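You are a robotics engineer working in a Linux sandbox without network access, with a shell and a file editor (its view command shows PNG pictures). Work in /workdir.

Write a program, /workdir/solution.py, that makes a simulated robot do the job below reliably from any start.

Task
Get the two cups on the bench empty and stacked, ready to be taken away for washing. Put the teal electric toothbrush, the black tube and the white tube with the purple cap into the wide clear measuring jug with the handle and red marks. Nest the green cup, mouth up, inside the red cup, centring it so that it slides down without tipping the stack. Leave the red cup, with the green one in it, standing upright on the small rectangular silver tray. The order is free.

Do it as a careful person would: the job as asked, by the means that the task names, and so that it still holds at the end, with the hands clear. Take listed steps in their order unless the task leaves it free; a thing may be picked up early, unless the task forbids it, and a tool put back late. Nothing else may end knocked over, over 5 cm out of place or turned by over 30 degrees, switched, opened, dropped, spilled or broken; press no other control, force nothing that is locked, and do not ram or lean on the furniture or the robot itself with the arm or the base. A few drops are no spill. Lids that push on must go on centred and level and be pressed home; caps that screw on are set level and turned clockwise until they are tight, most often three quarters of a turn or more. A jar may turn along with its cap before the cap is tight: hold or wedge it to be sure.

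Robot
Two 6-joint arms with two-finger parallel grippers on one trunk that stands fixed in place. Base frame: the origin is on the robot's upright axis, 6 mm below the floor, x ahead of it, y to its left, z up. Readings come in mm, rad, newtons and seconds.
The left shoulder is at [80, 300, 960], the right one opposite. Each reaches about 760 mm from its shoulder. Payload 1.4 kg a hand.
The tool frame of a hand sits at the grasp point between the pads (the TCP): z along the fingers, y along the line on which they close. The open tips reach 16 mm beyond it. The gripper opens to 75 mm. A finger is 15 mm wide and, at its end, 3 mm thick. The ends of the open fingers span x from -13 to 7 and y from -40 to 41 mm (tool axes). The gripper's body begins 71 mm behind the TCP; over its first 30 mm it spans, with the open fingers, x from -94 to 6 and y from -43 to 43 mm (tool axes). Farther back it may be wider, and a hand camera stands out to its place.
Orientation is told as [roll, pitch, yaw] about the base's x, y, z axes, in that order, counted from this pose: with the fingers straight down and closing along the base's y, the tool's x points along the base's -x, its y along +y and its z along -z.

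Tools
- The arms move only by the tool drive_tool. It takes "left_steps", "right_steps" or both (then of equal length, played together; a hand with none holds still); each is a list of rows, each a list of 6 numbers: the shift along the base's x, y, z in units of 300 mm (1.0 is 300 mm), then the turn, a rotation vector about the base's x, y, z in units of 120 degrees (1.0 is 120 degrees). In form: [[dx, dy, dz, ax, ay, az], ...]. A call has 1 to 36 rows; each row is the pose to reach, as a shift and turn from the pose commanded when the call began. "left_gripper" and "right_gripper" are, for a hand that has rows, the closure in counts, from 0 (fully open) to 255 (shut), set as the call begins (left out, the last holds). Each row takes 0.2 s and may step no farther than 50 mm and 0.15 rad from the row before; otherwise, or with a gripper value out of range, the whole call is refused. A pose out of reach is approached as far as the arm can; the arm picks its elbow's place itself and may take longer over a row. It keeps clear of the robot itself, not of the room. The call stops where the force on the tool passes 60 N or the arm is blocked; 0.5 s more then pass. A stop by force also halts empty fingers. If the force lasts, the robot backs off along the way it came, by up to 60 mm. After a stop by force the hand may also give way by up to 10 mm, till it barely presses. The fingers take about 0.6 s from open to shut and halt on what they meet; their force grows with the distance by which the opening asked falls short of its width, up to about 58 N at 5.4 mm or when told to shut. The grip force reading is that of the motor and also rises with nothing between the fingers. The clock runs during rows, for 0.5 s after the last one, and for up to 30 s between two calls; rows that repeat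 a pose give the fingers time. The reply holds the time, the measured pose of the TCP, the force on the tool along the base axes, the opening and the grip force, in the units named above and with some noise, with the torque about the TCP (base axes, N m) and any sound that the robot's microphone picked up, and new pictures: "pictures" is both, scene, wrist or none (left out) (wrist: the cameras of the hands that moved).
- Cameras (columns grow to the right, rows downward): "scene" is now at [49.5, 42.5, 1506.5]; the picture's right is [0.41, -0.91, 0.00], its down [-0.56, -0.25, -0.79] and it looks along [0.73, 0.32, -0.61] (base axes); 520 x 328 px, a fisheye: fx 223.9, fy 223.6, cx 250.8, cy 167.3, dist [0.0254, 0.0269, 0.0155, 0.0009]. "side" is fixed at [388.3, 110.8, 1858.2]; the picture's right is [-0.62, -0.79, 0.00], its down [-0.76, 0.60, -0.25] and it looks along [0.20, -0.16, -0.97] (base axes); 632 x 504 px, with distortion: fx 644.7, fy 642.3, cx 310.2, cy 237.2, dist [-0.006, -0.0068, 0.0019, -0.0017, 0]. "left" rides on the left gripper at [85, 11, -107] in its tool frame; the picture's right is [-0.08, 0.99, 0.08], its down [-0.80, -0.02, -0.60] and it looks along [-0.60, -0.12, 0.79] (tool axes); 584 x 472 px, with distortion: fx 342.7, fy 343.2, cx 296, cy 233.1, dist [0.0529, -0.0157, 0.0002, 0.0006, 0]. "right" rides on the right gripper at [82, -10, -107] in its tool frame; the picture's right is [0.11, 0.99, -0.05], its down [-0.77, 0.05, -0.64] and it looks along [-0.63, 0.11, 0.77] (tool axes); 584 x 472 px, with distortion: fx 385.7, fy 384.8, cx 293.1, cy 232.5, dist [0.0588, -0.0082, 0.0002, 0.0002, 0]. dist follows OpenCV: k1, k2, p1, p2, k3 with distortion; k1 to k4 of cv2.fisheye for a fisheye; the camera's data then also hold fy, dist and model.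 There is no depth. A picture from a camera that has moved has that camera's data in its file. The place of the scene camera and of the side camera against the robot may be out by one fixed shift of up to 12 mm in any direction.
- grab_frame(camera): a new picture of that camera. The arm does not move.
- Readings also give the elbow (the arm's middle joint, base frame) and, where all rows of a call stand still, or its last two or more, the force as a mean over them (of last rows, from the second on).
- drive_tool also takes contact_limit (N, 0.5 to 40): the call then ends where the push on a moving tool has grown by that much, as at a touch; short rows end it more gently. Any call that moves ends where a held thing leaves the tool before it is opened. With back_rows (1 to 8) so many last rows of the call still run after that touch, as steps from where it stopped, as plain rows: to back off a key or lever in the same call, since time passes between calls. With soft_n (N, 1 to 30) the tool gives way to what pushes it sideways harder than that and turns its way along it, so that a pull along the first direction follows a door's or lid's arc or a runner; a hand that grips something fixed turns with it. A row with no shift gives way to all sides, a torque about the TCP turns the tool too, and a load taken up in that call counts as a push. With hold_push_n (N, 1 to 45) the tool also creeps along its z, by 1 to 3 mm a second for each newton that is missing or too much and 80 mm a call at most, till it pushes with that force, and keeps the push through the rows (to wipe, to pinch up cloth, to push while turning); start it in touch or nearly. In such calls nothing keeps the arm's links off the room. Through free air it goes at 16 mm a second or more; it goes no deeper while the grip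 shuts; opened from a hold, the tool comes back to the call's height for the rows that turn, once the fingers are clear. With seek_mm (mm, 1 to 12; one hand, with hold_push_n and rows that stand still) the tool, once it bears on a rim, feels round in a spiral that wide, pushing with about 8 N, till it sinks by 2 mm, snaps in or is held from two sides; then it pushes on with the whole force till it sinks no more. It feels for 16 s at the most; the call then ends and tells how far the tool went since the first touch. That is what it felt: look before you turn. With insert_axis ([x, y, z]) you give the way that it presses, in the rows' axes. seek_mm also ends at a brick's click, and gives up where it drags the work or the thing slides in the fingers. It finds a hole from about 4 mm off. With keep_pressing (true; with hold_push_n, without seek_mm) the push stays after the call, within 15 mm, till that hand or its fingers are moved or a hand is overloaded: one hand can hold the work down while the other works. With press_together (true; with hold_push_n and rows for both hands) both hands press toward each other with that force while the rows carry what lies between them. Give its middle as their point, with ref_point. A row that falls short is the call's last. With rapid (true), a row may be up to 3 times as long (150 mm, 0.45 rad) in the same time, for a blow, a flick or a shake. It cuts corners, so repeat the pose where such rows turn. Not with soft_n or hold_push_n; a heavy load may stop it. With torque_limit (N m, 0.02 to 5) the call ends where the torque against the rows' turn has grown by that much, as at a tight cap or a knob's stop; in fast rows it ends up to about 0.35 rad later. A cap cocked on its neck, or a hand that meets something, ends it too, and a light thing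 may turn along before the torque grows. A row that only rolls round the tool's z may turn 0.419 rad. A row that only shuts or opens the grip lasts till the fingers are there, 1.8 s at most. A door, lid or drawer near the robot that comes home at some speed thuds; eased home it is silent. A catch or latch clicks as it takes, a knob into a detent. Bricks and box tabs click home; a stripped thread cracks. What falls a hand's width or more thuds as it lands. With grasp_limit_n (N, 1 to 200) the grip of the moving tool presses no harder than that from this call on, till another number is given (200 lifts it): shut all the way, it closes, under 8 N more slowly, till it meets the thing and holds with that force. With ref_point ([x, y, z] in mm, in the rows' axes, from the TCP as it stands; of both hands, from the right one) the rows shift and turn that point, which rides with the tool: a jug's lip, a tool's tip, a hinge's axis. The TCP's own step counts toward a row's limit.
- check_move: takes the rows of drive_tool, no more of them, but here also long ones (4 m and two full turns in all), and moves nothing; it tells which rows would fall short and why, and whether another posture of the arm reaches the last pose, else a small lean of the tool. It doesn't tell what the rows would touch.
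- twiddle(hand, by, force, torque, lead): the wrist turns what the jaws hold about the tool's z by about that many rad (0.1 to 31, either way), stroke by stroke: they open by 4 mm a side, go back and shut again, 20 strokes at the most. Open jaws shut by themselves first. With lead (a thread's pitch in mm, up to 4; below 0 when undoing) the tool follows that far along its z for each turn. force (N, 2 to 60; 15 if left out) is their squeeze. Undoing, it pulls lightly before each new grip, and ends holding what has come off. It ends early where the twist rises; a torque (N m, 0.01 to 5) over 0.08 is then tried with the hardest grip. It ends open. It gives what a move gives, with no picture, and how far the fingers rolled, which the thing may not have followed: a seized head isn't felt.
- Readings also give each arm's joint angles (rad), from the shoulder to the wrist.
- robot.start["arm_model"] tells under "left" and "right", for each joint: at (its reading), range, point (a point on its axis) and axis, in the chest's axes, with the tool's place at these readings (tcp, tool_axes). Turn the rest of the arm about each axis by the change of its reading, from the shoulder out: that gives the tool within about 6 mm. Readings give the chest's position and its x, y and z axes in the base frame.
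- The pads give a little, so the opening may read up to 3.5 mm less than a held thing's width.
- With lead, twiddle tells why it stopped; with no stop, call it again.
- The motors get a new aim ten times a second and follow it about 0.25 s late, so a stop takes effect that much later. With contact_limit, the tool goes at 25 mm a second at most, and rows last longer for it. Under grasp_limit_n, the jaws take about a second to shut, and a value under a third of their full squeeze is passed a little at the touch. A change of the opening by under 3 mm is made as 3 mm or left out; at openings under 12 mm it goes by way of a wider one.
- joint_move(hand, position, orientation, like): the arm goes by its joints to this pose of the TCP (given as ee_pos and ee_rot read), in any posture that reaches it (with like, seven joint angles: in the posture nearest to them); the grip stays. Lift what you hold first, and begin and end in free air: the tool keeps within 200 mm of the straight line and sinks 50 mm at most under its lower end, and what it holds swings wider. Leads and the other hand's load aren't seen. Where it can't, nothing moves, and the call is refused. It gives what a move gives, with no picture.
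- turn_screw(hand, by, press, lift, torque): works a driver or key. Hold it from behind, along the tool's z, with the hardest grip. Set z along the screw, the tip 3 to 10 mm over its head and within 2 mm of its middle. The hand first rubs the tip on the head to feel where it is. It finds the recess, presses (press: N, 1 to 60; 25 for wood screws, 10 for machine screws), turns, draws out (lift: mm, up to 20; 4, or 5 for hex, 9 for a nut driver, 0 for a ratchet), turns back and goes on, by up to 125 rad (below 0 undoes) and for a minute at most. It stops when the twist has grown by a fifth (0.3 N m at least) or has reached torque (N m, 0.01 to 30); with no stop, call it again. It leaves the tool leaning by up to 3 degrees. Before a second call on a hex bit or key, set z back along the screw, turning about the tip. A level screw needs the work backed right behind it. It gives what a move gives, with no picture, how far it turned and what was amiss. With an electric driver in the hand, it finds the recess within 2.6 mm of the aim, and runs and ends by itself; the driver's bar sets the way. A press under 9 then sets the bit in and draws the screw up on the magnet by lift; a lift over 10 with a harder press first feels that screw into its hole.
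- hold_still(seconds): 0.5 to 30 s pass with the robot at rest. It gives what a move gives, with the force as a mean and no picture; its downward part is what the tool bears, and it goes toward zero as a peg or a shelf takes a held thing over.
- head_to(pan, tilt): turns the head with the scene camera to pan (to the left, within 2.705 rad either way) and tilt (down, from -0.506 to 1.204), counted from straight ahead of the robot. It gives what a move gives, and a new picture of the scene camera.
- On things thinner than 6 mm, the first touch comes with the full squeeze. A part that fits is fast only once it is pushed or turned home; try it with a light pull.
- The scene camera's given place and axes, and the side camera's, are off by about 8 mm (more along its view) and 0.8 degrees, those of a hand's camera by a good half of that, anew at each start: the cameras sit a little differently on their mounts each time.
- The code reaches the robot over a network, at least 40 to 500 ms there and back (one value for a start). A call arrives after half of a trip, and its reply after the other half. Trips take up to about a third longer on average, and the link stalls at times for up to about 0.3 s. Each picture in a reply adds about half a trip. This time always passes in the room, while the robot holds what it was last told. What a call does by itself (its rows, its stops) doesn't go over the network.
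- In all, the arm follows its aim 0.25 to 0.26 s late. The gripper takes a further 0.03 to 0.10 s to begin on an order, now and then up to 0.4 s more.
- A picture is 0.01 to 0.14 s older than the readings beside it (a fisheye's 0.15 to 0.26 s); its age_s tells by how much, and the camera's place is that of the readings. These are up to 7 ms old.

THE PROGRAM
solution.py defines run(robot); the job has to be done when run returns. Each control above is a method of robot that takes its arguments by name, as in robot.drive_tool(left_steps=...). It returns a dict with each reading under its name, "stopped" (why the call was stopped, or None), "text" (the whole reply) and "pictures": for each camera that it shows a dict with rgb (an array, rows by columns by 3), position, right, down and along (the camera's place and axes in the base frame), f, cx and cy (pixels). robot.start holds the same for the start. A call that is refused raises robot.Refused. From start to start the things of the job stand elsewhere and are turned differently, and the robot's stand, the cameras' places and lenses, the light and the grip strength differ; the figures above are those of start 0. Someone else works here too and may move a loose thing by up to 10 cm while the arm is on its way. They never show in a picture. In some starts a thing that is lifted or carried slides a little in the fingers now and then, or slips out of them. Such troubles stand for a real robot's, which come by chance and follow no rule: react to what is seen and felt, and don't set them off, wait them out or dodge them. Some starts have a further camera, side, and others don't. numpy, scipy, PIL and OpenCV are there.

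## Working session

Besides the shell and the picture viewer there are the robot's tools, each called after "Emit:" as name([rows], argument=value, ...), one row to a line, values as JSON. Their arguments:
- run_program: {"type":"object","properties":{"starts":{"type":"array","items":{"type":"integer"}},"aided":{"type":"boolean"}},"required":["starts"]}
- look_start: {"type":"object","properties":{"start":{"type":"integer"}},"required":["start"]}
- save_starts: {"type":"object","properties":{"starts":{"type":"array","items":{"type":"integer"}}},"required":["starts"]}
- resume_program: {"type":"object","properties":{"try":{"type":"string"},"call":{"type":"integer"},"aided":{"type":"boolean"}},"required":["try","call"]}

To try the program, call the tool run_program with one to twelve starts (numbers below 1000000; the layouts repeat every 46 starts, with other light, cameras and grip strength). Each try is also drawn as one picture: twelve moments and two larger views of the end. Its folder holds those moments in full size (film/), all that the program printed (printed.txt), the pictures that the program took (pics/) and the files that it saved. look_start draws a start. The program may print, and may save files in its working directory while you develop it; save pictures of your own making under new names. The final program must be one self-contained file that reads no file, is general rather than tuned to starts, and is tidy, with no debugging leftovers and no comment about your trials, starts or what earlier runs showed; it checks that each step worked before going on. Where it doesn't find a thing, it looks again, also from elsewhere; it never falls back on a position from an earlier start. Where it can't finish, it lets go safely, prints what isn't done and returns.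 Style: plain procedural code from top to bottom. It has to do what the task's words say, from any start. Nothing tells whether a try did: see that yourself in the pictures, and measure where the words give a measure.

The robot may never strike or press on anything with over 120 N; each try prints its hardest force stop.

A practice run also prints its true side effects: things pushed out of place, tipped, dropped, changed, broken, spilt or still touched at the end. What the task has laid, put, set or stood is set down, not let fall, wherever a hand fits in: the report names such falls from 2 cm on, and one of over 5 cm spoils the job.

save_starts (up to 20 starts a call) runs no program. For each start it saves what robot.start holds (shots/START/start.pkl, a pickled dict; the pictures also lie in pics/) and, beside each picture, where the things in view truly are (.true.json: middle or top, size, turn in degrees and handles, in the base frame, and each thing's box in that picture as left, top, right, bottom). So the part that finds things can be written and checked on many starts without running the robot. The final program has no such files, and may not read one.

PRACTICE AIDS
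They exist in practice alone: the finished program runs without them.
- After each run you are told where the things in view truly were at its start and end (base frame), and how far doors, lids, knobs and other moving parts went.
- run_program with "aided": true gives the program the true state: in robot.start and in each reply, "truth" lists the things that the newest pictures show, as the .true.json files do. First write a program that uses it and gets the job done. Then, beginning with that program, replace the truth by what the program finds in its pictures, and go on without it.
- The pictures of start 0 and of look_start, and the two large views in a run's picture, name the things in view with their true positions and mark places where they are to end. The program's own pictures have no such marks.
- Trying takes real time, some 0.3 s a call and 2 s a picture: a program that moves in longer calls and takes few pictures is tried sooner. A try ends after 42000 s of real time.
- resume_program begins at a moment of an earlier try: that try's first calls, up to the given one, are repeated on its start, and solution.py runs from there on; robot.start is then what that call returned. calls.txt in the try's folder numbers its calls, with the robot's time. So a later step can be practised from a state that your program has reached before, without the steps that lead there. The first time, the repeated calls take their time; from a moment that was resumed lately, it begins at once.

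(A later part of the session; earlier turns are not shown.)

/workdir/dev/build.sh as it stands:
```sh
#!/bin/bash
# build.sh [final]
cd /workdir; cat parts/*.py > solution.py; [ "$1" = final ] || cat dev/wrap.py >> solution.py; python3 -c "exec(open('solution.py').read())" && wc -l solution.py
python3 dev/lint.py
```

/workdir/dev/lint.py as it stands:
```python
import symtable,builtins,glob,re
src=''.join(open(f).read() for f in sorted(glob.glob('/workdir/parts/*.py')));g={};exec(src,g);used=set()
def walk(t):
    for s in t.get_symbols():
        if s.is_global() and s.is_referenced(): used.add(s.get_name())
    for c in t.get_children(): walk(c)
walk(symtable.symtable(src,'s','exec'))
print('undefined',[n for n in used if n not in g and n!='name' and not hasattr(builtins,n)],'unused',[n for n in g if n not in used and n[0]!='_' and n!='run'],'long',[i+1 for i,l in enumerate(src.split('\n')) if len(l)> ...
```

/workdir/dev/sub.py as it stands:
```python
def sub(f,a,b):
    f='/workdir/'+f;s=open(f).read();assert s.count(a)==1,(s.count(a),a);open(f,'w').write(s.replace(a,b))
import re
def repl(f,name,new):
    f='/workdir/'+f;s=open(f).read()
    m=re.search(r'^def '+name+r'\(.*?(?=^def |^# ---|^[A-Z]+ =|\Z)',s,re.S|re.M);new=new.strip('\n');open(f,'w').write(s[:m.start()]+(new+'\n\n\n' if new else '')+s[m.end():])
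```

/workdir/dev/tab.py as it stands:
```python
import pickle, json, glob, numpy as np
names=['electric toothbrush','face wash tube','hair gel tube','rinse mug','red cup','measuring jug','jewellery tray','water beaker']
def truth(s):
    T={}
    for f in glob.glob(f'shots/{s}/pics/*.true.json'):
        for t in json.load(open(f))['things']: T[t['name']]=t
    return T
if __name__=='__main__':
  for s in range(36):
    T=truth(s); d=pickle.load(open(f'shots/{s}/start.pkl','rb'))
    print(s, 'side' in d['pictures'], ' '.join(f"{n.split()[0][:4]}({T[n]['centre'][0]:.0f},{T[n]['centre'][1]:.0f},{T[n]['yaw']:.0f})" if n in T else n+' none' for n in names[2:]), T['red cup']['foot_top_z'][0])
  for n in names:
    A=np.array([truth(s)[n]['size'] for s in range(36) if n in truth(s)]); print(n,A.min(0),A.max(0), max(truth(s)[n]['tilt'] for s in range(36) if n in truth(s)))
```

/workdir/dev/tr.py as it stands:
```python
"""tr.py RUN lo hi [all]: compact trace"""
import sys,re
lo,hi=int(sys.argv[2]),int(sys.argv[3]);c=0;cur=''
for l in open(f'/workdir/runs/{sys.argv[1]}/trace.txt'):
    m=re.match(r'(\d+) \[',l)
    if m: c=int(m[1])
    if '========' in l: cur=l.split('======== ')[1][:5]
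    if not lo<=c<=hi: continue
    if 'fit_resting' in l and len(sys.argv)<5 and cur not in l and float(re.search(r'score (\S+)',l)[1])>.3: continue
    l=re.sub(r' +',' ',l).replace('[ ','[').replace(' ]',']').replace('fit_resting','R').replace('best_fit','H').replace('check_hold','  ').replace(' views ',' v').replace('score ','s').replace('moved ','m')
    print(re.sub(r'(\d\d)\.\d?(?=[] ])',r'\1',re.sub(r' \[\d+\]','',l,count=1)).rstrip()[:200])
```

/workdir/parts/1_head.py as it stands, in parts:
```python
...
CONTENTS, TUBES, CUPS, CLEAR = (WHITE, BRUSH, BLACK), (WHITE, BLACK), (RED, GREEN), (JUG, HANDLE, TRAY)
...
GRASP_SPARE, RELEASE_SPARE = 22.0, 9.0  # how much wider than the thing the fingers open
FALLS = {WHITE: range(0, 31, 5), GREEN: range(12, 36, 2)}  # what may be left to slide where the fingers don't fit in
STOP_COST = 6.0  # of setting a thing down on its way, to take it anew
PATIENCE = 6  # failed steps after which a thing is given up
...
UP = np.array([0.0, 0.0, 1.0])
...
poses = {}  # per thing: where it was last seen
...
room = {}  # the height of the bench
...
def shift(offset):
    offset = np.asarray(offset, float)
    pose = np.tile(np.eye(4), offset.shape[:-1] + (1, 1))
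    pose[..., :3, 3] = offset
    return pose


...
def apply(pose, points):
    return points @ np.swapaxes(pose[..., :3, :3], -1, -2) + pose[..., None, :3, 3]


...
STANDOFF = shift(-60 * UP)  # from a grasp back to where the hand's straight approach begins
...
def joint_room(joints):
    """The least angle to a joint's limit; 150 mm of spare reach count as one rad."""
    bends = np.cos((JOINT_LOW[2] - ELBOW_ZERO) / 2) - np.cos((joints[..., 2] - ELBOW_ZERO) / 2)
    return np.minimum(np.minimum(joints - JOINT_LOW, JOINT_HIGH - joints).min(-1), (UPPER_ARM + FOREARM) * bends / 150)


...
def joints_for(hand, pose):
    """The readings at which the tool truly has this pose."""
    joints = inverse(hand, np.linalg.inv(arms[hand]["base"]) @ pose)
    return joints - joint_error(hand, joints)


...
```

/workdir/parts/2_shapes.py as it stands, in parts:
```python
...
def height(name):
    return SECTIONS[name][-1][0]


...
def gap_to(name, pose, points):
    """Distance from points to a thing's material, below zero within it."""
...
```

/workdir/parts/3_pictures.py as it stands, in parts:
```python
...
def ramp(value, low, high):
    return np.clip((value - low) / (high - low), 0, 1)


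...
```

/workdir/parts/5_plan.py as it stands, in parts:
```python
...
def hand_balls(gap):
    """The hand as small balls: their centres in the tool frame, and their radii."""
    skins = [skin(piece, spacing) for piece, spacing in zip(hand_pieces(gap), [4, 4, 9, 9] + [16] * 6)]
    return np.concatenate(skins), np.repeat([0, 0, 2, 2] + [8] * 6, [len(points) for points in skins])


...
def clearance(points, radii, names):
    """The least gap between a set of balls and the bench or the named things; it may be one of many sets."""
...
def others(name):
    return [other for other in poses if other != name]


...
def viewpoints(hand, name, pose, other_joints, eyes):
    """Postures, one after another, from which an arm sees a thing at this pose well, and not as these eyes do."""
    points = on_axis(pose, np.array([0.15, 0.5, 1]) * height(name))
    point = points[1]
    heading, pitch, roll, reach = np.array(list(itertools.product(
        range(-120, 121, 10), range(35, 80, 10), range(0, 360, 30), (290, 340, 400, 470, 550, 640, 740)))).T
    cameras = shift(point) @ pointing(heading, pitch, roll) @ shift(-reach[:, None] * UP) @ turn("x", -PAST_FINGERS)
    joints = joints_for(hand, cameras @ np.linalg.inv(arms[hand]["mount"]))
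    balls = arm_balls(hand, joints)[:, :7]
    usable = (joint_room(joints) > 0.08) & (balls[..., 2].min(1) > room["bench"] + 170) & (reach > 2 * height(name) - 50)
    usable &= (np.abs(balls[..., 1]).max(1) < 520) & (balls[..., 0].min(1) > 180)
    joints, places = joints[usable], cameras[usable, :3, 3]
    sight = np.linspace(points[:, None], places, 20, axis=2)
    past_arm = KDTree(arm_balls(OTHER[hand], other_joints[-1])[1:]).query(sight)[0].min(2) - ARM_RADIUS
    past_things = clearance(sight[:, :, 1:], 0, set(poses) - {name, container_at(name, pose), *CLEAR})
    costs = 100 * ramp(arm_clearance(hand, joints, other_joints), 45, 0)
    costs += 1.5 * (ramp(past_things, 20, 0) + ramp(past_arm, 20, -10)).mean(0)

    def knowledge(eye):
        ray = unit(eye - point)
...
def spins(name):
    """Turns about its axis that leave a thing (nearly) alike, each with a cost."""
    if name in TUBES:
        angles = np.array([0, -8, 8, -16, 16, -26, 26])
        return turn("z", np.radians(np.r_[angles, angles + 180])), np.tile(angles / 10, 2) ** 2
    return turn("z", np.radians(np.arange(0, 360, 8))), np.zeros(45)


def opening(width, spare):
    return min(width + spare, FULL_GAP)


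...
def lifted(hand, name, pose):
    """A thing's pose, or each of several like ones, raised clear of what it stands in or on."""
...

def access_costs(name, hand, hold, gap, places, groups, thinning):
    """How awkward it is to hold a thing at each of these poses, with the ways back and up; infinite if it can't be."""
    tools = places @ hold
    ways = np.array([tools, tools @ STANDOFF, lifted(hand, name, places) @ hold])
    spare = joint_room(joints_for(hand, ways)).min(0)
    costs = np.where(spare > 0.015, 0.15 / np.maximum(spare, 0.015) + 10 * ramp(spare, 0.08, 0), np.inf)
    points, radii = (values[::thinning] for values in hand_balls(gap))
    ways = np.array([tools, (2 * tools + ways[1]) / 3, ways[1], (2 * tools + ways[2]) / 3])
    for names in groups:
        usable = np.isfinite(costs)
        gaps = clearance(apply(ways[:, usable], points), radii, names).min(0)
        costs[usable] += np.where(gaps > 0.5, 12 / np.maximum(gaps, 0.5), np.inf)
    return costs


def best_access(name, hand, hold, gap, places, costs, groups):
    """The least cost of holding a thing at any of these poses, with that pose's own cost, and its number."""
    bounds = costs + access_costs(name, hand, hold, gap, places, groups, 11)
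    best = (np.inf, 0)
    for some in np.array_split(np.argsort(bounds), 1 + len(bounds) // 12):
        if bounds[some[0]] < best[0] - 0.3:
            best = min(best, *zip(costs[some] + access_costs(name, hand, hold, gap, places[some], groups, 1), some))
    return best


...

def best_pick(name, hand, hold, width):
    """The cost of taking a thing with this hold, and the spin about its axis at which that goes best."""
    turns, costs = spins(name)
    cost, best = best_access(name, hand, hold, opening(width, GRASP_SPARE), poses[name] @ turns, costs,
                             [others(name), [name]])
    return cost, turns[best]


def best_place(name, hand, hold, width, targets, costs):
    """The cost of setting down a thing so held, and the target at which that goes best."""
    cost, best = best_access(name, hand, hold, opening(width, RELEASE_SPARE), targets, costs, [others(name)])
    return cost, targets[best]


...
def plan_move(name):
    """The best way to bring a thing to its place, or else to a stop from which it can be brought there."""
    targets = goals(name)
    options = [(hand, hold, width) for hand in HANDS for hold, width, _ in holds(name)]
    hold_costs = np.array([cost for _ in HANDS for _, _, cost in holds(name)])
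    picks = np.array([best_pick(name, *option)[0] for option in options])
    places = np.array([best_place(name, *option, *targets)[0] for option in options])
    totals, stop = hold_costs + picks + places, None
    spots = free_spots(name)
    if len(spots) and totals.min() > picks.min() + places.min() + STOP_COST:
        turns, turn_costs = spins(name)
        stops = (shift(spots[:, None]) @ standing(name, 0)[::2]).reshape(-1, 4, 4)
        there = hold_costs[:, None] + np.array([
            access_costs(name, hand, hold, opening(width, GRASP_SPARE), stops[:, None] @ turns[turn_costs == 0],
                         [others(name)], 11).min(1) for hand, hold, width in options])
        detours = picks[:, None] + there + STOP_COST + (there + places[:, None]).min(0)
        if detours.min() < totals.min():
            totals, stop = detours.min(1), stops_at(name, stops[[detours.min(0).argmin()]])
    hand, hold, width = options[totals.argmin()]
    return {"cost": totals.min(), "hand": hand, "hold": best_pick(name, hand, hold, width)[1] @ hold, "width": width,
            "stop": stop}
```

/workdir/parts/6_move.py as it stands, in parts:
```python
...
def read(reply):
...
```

```bash
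cd /workdir && python3 - <<'EOF'
import sys;sys.path.insert(0,'dev')
from sub import *
f='parts/5_plan.py'
sub(f,'''    usable = (joint_room(joints) > 0.08) & (balls[..., 2].min(1) > room["bench"] + 170) & (reach > 2 * height(name) - 50)
    usable &= (np.abs(balls[..., 1]).max(1) < 520) & (balls[..., 0].min(1) > 180)
''','''    usable = (joint_room(joints) > 0.08) & (balls[..., 2].min(1) > room["bench"] + 170)
    usable &= (np.abs(balls[..., 1]).max(1) < 520) & (balls[..., 0].min(1) > 180) & (reach > 2 * height(name) - 50)
''')
repl(f,'access_costs','''
def tightness(gaps):
    return np.where(gaps > 0.5, 12 / np.maximum(gaps, 0.5), np.inf)


def own_tightness(name, hold, width):
    """How narrowly the open hand passes the thing itself on its way to this hold, or to each of several."""
    points, radii = hand_balls(opening(width, GRASP_SPARE))
    ways = np.array([hold @ shift(-back * UP) for back in (0, 20, 60)])
    return tightness((gap_to(name, np.eye(4), apply(ways, points)) - radii).min((0, -1)))


def access_costs(name, hand, hold, gap, places, thinning):
    """How awkward it is to hold a thing at each of these poses, with the ways back and up; infinite if it can't be."""
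    tools = places @ hold
    ways = np.array([tools, tools @ STANDOFF, lifted(hand, name, places) @ hold])
    spare = joint_room(joints_for(hand, ways)).min(0)
    usable = spare > 0.015
    costs = np.where(usable, 0.15 / np.maximum(spare, 0.015) + 10 * ramp(spare, 0.08, 0), np.inf)
    points, radii = (values[::thinning] for values in hand_balls(gap))
    ways = np.array([tools, (2 * tools + ways[1]) / 3, ways[1], (2 * tools + ways[2]) / 3])
    costs[usable] += tightness(clearance(apply(ways[:, usable], points), radii, others(name)).min(0))
    return costs
''')
s=open(f).read().replace('places, costs, groups):','places, costs):').replace('places, groups, 11)','places, 11)').replace('places[some], groups, 1)','places[some], 1)').replace('targets, costs, [others(name)])','targets, costs)');open(f,'w').write(s)
repl(f,'best_pick','''
def best_pick(name, hand, hold, width):
    """The cost of taking a thing with this hold, and the spin about its axis at which that goes best."""
    turns, costs = spins(name)
    costs = costs + own_tightness(name, turns @ hold if name in TUBES else hold, width)
    cost, best = best_access(name, hand, hold, opening(width, GRASP_SPARE), poses[name] @ turns, costs)
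    return cost, turns[best]
''')
sub(f,'''        there = hold_costs[:, None] + np.array([
            access_costs(name, hand, hold, opening(width, GRASP_SPARE), stops[:, None] @ turns[turn_costs == 0],
                         [others(name)], 11).min(1) for hand, hold, width in options])
        detours = picks[:, None] + there + STOP_COST + (there + places[:, None]).min(0)
''','''        spun = stops[:, None] @ turns[turn_costs == 0]
        there = np.array([access_costs(name, hand, hold, opening(width, GRASP_SPARE), spun, 11).min(1)
                          for hand, hold, width in options]) + hold_costs[:, None]
        onward = places + [own_tightness(name, hold, width) for _, hold, width in options]
        detours = picks[:, None] + there + STOP_COST + (there + onward[:, None]).min(0)
''')
EOF
dev/build.sh; (OMP_NUM_THREADS=1 python3 dev/plan_test.py "[17,1,6]" & OMP_NUM_THREADS=1 python3 dev/plan_test.py "[0,25,27]"; wait) | sort -n
```

```text
1565 solution.py
undefined [] unused ['build_edges'] long []
0 whi:R 11 w47 h57p50 9/3 f5 | too:R 3 w8 h62p85 50/16 | bla:R 7 w55 h19p85 5/9 | red:L 5 w6 h-42p50 24/50 | gre:L 20 w5 h-48p55 50/3 f20 34s
1 whi:R 11 w14 h53p45 12/5 f10 | too:R 3 w8 h37p80 50/16 | bla:L* 13 w53 h-22p70 16/33 at [520.   5.] (318, 'lipstick cap') | bla:R 3 w14 h30p75 50/9 | red:L 4 w6 h-21p50 30/50 | gre:L 18 w4 h-39p40 50/3 f20 46s
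6 whi:R 9 w47 h31p45 18/3 f5 | too:R 3 w8 h-3p85 50/16 | bla:R 9 w55 h6p85 6/16 | red:R 27 w9 h33p70 30/30 | gre:L 20 w5 h-21p55 50/3 f20 31s
17 whi:R 10 w14 h14p50 50/4 f10 | too:R 3 w8 h37p85 50/16 | bla:R 15 w55 h19p95 5/13 | red:L 14 w9 h-30p65 8/42 | gre:L 33 w6 h-45p65 34/3 f20 26s
25 whi:R 8 w15 h31p35 47/6 f5 | too:R 3 w8 h48p80 50/16 | bla:R 4 w53 h15p75 35/9 | red:R* 14 w6 h10p50 50/50 at [545. -70.] (237, 'lipstick cap') | red:L 4 w6 h-47p50 41/50 | gre:L 20 w5 h-46p55 50/3 f20 35s
27 whi:R 14 w47 h-29p60 50/3 f15 | too:R 3 w8 h20p90 50/14 | bla:L* 15 w55 h-10p80 15/50 at [545. 155.] (239, 'gold bangle') | bla:R 4 w7 h30p95 38/12 | red:L 9 w7 h-25p60 21/50 | gre:L 18 w4 h-40p40 50/3 f20 27s
```

```bash
cd /workdir && sed -i 's/^STOP_COST = 6.0/STOP_COST = 4.0/' parts/1_head.py && dev/build.sh
```

```text
1565 solution.py
undefined [] unused ['build_edges'] long []
```

Emit:
run_program(starts=[1,6], aided=true)

```text
start 1: the program ran to its end; ended at 816 s after 313 calls; force stops 0; side effects: none; picture: runs/015_start1/film.png
truly, at the start (base frame, mm): electric toothbrush middle [533.0, 84.0, 920.0], turned 77.0 degrees; measuring jug middle [537.0, -179.0, 884.0], turned -174.0 degrees; face wash tube middle [661.0, 96.0, 912.0], turned 68.0 degrees; hair gel tube middle [567.0, 5.0, 874.0], turned -127.0 degrees; rinse mug middle [533.0, 84.0, 854.0], turned 77.0 degrees; red cup middle [661.0, 96.0, 859.0], turned 68.0 degrees; jewellery tray middle [545.0, 248.0, 820.0], turned -46.0 degrees; toothbrush button middle [550.0, 80.0, 912.0], slid to -0.0 (shut 0.0, open 3.0); gold bangle middle [626.0, 417.0, 817.0], turned 88.0 degrees; toothbrush head middle [540.0, 82.0, 1017.0], turned to 0.0 degrees (shut 0.0,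 open 360.0); silver locket middle [629.0, 496.0, 818.0], turned 88.0 degrees; polish drawer middle [641.0, 413.0, 690.0], slid to 0.0 (shut 0.0, open 240.0); wide middle drawer middle [618.0, -89.0, 708.0], slid to 0.0 (shut 0.0, open 240.0); lipstick cap middle [764.0, -215.0, 863.0], turned -92.0 degrees; lipstick middle [764.0, -215.0, 845.0], turned -92.0 degrees; red nail tips middle [785.0, -291.0, 825.0], turned -92.0 degrees
truly, at the end (base frame, mm): electric toothbrush middle [523.0, -178.0, 919.0], turned 85.0 degrees; measuring jug middle [536.0, -178.0, 884.0], turned -174.0 degrees; face wash tube middle [545.0, -151.0, 911.0], turned 15.0 degrees; hair gel tube middle [566.0, -187.0, 878.0], turned -176.0 degrees; rinse mug middle [549.0, 250.0, 863.0], turned 92.0 degrees; red cup middle [550.0, 250.0, 863.0], turned 92.0 degrees; jewellery tray middle [546.0, 248.0, 820.0], turned -46.0 degrees; toothbrush head middle [530.0, -178.0, 1016.0], turned to 0.0 degrees (shut 0.0, open 360.0); toothbrush button middle [540.0, -179.0, 911.0], slid to -0.0 (shut 0.0, open 3.0); gold bangle middle [626.0, 417.0, 817.0], turned 88.0 degrees; silver locket middle [629.0, 496.0, 818.0], turned 88.0 degrees
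truly, parts that move: toothbrush button slides from 0 (shut) to 3 (open) mm: -0 at the start, -0 to -0 on the way, -0 at the end; toothbrush head turns from 0 (shut) to 360 (open) degrees: 0 at the start, 0 to 0 on the way, 0 at the end; polish drawer slides from 0 (shut) to 240 (open) mm: 0 at the start, 0 to 0 on the way, 0 at the end; wide middle drawer slides from 0 (shut) to 240 (open) mm: 0 at the start, 0 to 0 on the way, 0 at the end; roller drawer slides from 0 (shut) to 240 (open) mm: 0 at the start, 0 to 0 on the way, 0 at the end; hair dryer switch turns from 0 (shut) to 50 (open) degrees: -0 at the start, -0 to -0 on the way, -0 at the end
Done.

start 6: the program ran to its end; ended at 993 s after 367 calls; force stops 0; side effects: none; picture: runs/015_start6/film.png
truly, at the start (base frame, mm): electric toothbrush middle [547.0, -53.0, 927.0], turned 93.0 degrees; measuring jug middle [608.0, -304.0, 891.0], turned -112.0 degrees; face wash tube middle [701.0, -36.0, 918.0], turned 80.0 degrees; hair gel tube middle [613.0, -139.0, 881.0], turned -59.0 degrees; rinse mug middle [547.0, -53.0, 861.0], turned 93.0 degrees; red cup middle [701.0, -36.0, 866.0], turned 80.0 degrees; jewellery tray middle [665.0, 128.0, 826.0], turned 28.0 degrees; gold bangle middle [593.0, 402.0, 823.0], turned 94.0 degrees; silver locket middle [587.0, 481.0, 824.0], turned 94.0 degrees; polish drawer middle [608.0, 400.0, 697.0], slid to 0.0 (shut 0.0, open 240.0); toothbrush head middle [554.0, -52.0, 1023.0], turned to 0.0 degrees (shut 0.0, open 360.0); wide middle drawer middle [641.0, -101.0, 715.0], slid to 0.0 (shut 0.0, open 240.0); lipstick cap middle [740.0, -188.0, 870.0], turned -66.0 degrees; lipstick middle [740.0, -188.0, 852.0], turned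 -66.0 degrees; red nail tips middle [789.0, -325.0, 832.0], turned -101.0 degrees; water beaker middle [798.0, 261.0, 884.0], turned 94.0 degrees
truly, at the end (base frame, mm): electric toothbrush middle [600.0, -309.0, 926.0], turned 67.0 degrees; measuring jug middle [608.0, -304.0, 891.0], turned -112.0 degrees; face wash tube middle [592.0, -275.0, 917.0], turned 23.0 degrees; hair gel tube middle [629.0, -286.0, 885.0], turned -102.0 degrees; rinse mug middle [663.0, 125.0, 870.0], turned 123.0 degrees; red cup middle [664.0, 125.0, 870.0], turned 85.0 degrees; jewellery tray middle [665.0, 128.0, 826.0], turned 27.0 degrees; toothbrush head middle [607.0, -312.0, 1022.0], turned to 0.0 degrees (shut 0.0, open 360.0); toothbrush button middle [616.0, -316.0, 917.0], slid to -0.0 (shut 0.0, open 3.0); gold bangle middle [593.0, 402.0, 823.0], turned 94.0 degrees; silver locket middle [587.0, 481.0, 824.0], turned 94.0 degrees; lipstick cap middle [740.0, -188.0, 870.0], turned -66.0 degrees
truly, parts that move: polish drawer slides from 0 (shut) to 240 (open) mm: 0 at the start, 0 to 0 on the way, 0 at the end; toothbrush head turns from 0 (shut) to 360 (open) degrees: 0 at the start, 0 to 0 on the way, 0 at the end; wide middle drawer slides from 0 (shut) to 240 (open) mm: 0 at the start, 0 to 0 on the way, 0 at the end; toothbrush button slides from 0 (shut) to 3 (open) mm: -0 at the start, -0 to -0 on the way, -0 at the end; hair dryer switch turns from 0 (shut) to 50 (open) degrees: -0 at the start, -0 to -0 on the way, -0 at the end; wax heat dial turns from 0 (shut) to 140 (open) degrees: 0 at the start, 0 to 0 on the way, 0 at the end; roller heater switch turns from 0 (shut) to 50 (open) degrees: -0 at the start, -0 to -0 on the way, -0 at the end; cleaner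 start button slides from 0 (shut) to 3 (open) mm: -0 at the start, -0 to -0 on the way, -0 at the end
Done.
```

```bash
cd /workdir; python3 dev/tr.py 015_start1 40 400 | cut -c1-130 | grep -v -e set_fingers -e False | head -130
```

```text
50 calibrate 3676
50 H red c [659 97 859] tilt 0.0 err [-1.3 1.6 0.3] ttilt 0 s0.45 m36 v18
50 R red c [659 97 859] tilt 0.0 err [-1.2 1.6 0.2] ttilt 0 s0.45 m0.3 v18
50 R green [533 85 853] tilt 0.0 err [0.9 1.3 -0.6] ttilt 0 s0.37 m1.5 v18
50 R black [661 96 911] tilt 0.0 err [0.3 0.5 -0.8] ttilt 0 dyaw -1 s0.60 m1.7 v18
50 R tooth [532 84 919] tilt 0.0 err [-0.4 0.8 -0.4] ttilt 0 s0.66 m0.7 v18
50 R white [566 6.4 875] tilt 0.0 err [-0.4 1.4 1.4] ttilt 0 dyaw 1 s0.65 m4.3 v18
50 R jug [551 -173 884] tilt 0.0 err [0.3 4.1 0.1] ttilt 0 s0.47 m7.4 v18
50 R tray [545 248 819] tilt 0.0 err [0.2 0.5 -0.3] ttilt 0 s0.63 m3.2 v18
50 survey bench 811 gauge [-0.2 1.4 -0.2]
50 plan_move ======== white tube right cost 11 width 14 [566 6.4 929] h46 p45 stop None
53 R white [567 5.5 874] tilt 0.0 err [0.1 -1. 1.1] ttilt 0 dyaw 3 s0.42 m1.1 v1
58 R white [566 6.2 874] tilt 0.0 err [0. -0.2 0.5] ttilt 0 dyaw 0 s0.54 m1.2 v3
61 R white [567 6.6 874] tilt 0.0 err [0.3 0.2 0.5] ttilt 0 dyaw -0 s0.50 m0.5 v2
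67 settle right miss [2.7 0.5 -1.] [0.3 -0.6 -0.1] lead [0. -0.5 -0.3 -1.1 0. 0.] F [-4.7, -2.1, -2.6]
69 H white [573 6.5 904] tilt 1.1 err [1.4 1.1 -2.] ttilt 1 dyaw 1 s0.53 m4.9 v2
77 H white [548 -196 1043] tilt 18 err [1.5 -0.1 0.2] ttilt 18 dyaw 3 s0.53 m4.0 v3
77    True gap 10 hold [-1.1 -0.5 118] h-9 p45
78 travel right miss [0.7 0.1 6.4] [0.4 -1.1 0.2] lead [0. -0.5 -0.3 -1.1 0. 0.] F [-0.4, -1.4, -1.8]
79 glide right miss [0.2 0.9 6.4] [0.3 -0.9 0.] lead [0. -0.5 -0.3 -1.1 0. 0.] F [3.7, -0.2, 2.3]
83 H white [549 -196 1025] tilt 18 err [3.4 -0.6 -2.5] ttilt 18 dyaw 2 s0.50 m3.6 v2
87 H white [557 -193 974] tilt 11 err [4.8 -2. -4.] ttilt 10 dyaw 2 s0.50 m5.2 v2
91 H white [566 -191 892] tilt 0.7 err [4.6 -1.5 -3.7] ttilt 0 dyaw 2 s0.53 m4.8 v2
97 R white [565 -187 877] tilt 0.0 err [-0. -1.4 -0.5] ttilt 0 dyaw 1 s0.55 m3.1 v2
97 plan_move ======== toothbrush right cost 2.7 width 8 [532 84 979] h40 p85 stop None
105 R tooth [532 85 919] tilt 0.0 err [0. -0.1 -0.5] ttilt 0 s0.52 m0.6 v3
105 R white [567 -186 877] tilt 0.0 err [1.5 -0.7 -0.4] ttilt 0 dyaw 2 s0.28 m1.6 v3
108 R tooth [533 86 919] tilt 0.0 err [1. 0.9 -0.3] ttilt 0 s0.43 m1.4 v2
113 settle right miss [-0.5 -0.5 -4.5] [-0.2 0.4 0.2] lead [0. -0.5 -0.3 -1.1 0. 0.] F [-0.3, 0.3, -3.7]
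115 H tooth [532 88 1015] tilt 1.7 err [0.3 1.8 -0.3] ttilt 0 s0.40 m4.6 v2
123 H tooth [524 -173 1076] tilt 0.2 err [-0.1 1.6 -4.6] ttilt 0 s0.51 m3.3 v3
123    True gap 6.5 hold [0.3 -1. 165] h40 p85
128 H tooth [527 -172 1068] tilt 0.8 err [2. 1.9 -8.3] ttilt 0 s0.43 m4.4 v2
131 H tooth [526 -173 1015] tilt 0.5 err [0.6 -0. -3.7] ttilt 0 s0.40 m1.6 v2
134 H tooth [525 -172 927] tilt 1.3 err [1. 0.7 -1.3] ttilt 0 s0.28 m2.8 v2
140 R tooth [525 -171 918] tilt 0.0 err [0.4 1.9 -0.3] ttilt 0 s0.40 m1.4 v2
140 plan_move ======== black tube left cost 9.4 width 55 [661 96 991] h-31 p100 stop None
150 R black [660 97 910] tilt 0.0 err [-0.5 -0.5 -0.9] ttilt 0 dyaw -0 s0.50 m1.1 v3
154 R black [661 96 910] tilt 0.0 err [0.5 -0.5 -0.9] ttilt 0 dyaw 2 s0.40 m1.0 v2
159 H black [661 98 1016] tilt 2.0 err [-1.5 -0. -4.9] ttilt 0 dyaw 6 s0.43 m5.5 v2
168 H black [552 -142 1070] tilt 0.8 err [1.5 -0.4 -2.4] ttilt 0 dyaw 2 s0.51 m4.4 v3
168    True gap 55 hold [0.5 -0.7 176] h-99 p100
176 H black [547 -146 1064] tilt 0.3 err [2.3 0.9 -3.4] ttilt 1 dyaw 2 s0.40 m0.9 v2
179 H black [547 -146 1011] tilt 0.5 err [2.3 0.4 -2.4] ttilt 1 dyaw 1 s0.39 m1.4 v2
182 H black [547 -146 918] tilt 0.9 err [2.5 1. -4.2] ttilt 1 dyaw 1 s0.25 m2.1 v2
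188 R black [547 -150 911] tilt 0.0 err [2.5 -1.3 0.4] ttilt 0 dyaw -1 s0.28 m5.2 v2
188 plan_move ======== red cup left cost 4.7 width 6 [631 75 902] h-47 p50 stop None
198 R red c [658 97 860] tilt 0.0 err [-1.9 -0.3 1.5] ttilt 0 s0.67 m1.4 v3
201 R red c [658 97 860] tilt 0.0 err [-2. -0.2 1.7] ttilt 0 s0.56 m0.2 v2
208 settle left miss [-1.4 0.9 -1.2] [0.3 0.2 -0.1] lead [-0. 0.1 -0.1 0.1 0.1 -0.1] F [-6.5, 1.0, -0.7]
210 settle left miss [1.6 -0.8 -1.3] [-0.1 -0.5 -0.1] lead [0. -0.5 -0.3 -1.1 0. 0.] F [0.7, -0.3, -3.5]
212 H red c [660 99 895] tilt 2.8 err [-1.3 0. 2.6] ttilt 3 s0.53 m3.0 v2
212    True gap 6.5 hold [-27 -22 89] h-52 p48
221 H red c [547 248 898] tilt 1.3 err [-2.8 -1.8 2.2] ttilt 1 s0.64 m2.0 v3
221    True gap 6.5 hold [-26 -22 89] h-52 p49
228 H red c [544 249 886] tilt 0.5 err [-3.4 -1.5 2.2] ttilt 0 s0.53 m1.0 v2
231 H red c [545 248 883] tilt 0.6 err [-3.2 -1.9 2.7] ttilt 0 s0.53 m0.9 v2
234 H red c [545 249 871] tilt 0.2 err [-3.5 -1.5 2.4] ttilt 0 s0.49 m1.3 v2
240 R red c [548 248 864] tilt 0.0 err [-2.7 -1.4 1.6] ttilt 0 s0.59 m0.9 v2
240 plan_move ======== green cup left cost 18 width 4 [527 117 898] h-4 p40 stop None
249 R green [533 83 855] tilt 0.0 err [0.7 -1.5 1.3] ttilt 0 s0.49 m2.2 v3
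252 R green [535 83 854] tilt 0.0 err [2.2 -1.9 0.7] ttilt 0 s0.49 m1.6 v2
257 glide left miss [-2.4 -0.2 -5.8] [0.5 0.7 -0.2] lead [0. -0.5 -0.3 -1.1 0. 0.] F [-0.4, 0.2, -5.0]
258 settle left miss [-1.5 1.3 -1.6] [0.3 0.3 -0.] lead [0.1 -0.6 -0.5 -1.1 0. -0.] F [0.9, -0.1, -3.8]
260 H green [534 82 886] tilt 0.8 err [2.8 -1.7 0.8] ttilt 1 s0.50 m1.7 v2
268 H green [542 247 971] tilt 1.8 err [-0.8 -0.5 1.1] ttilt 2 s0.55 m2.4 v3
268    True gap 3.8 hold [-7. 31 87] h-3 p40
277 H green [550 247 966] tilt 0.7 err [-0.3 -0.8 1.6] ttilt 1 s0.47 m1.1 v2
280 H green [548 246 939] tilt 2.2 err [-0.8 -2.1 2.7] ttilt 1 s0.46 m2.4 v2
283 H green [547 247 891] tilt 1.2 err [-1.1 -2.3 2.6] ttilt 1 s0.53 m2.5 v2
289 is_nested yes
289 R green [550 249 863] tilt 0.0 err [1.2 -1.8 0.9] ttilt 0 s1.00 m2.7 v2
310 is_nested yes
310 R green [548 248 865] tilt 0.0 err [-0.7 -3.1 2.8] ttilt 0 s1.00 m3.0 v4
310 R black [546 -148 910] tilt 0.0 err [1.5 0.7 -0.8] ttilt 0 dyaw 1 s0.29 m3.3 v4
Done.
```

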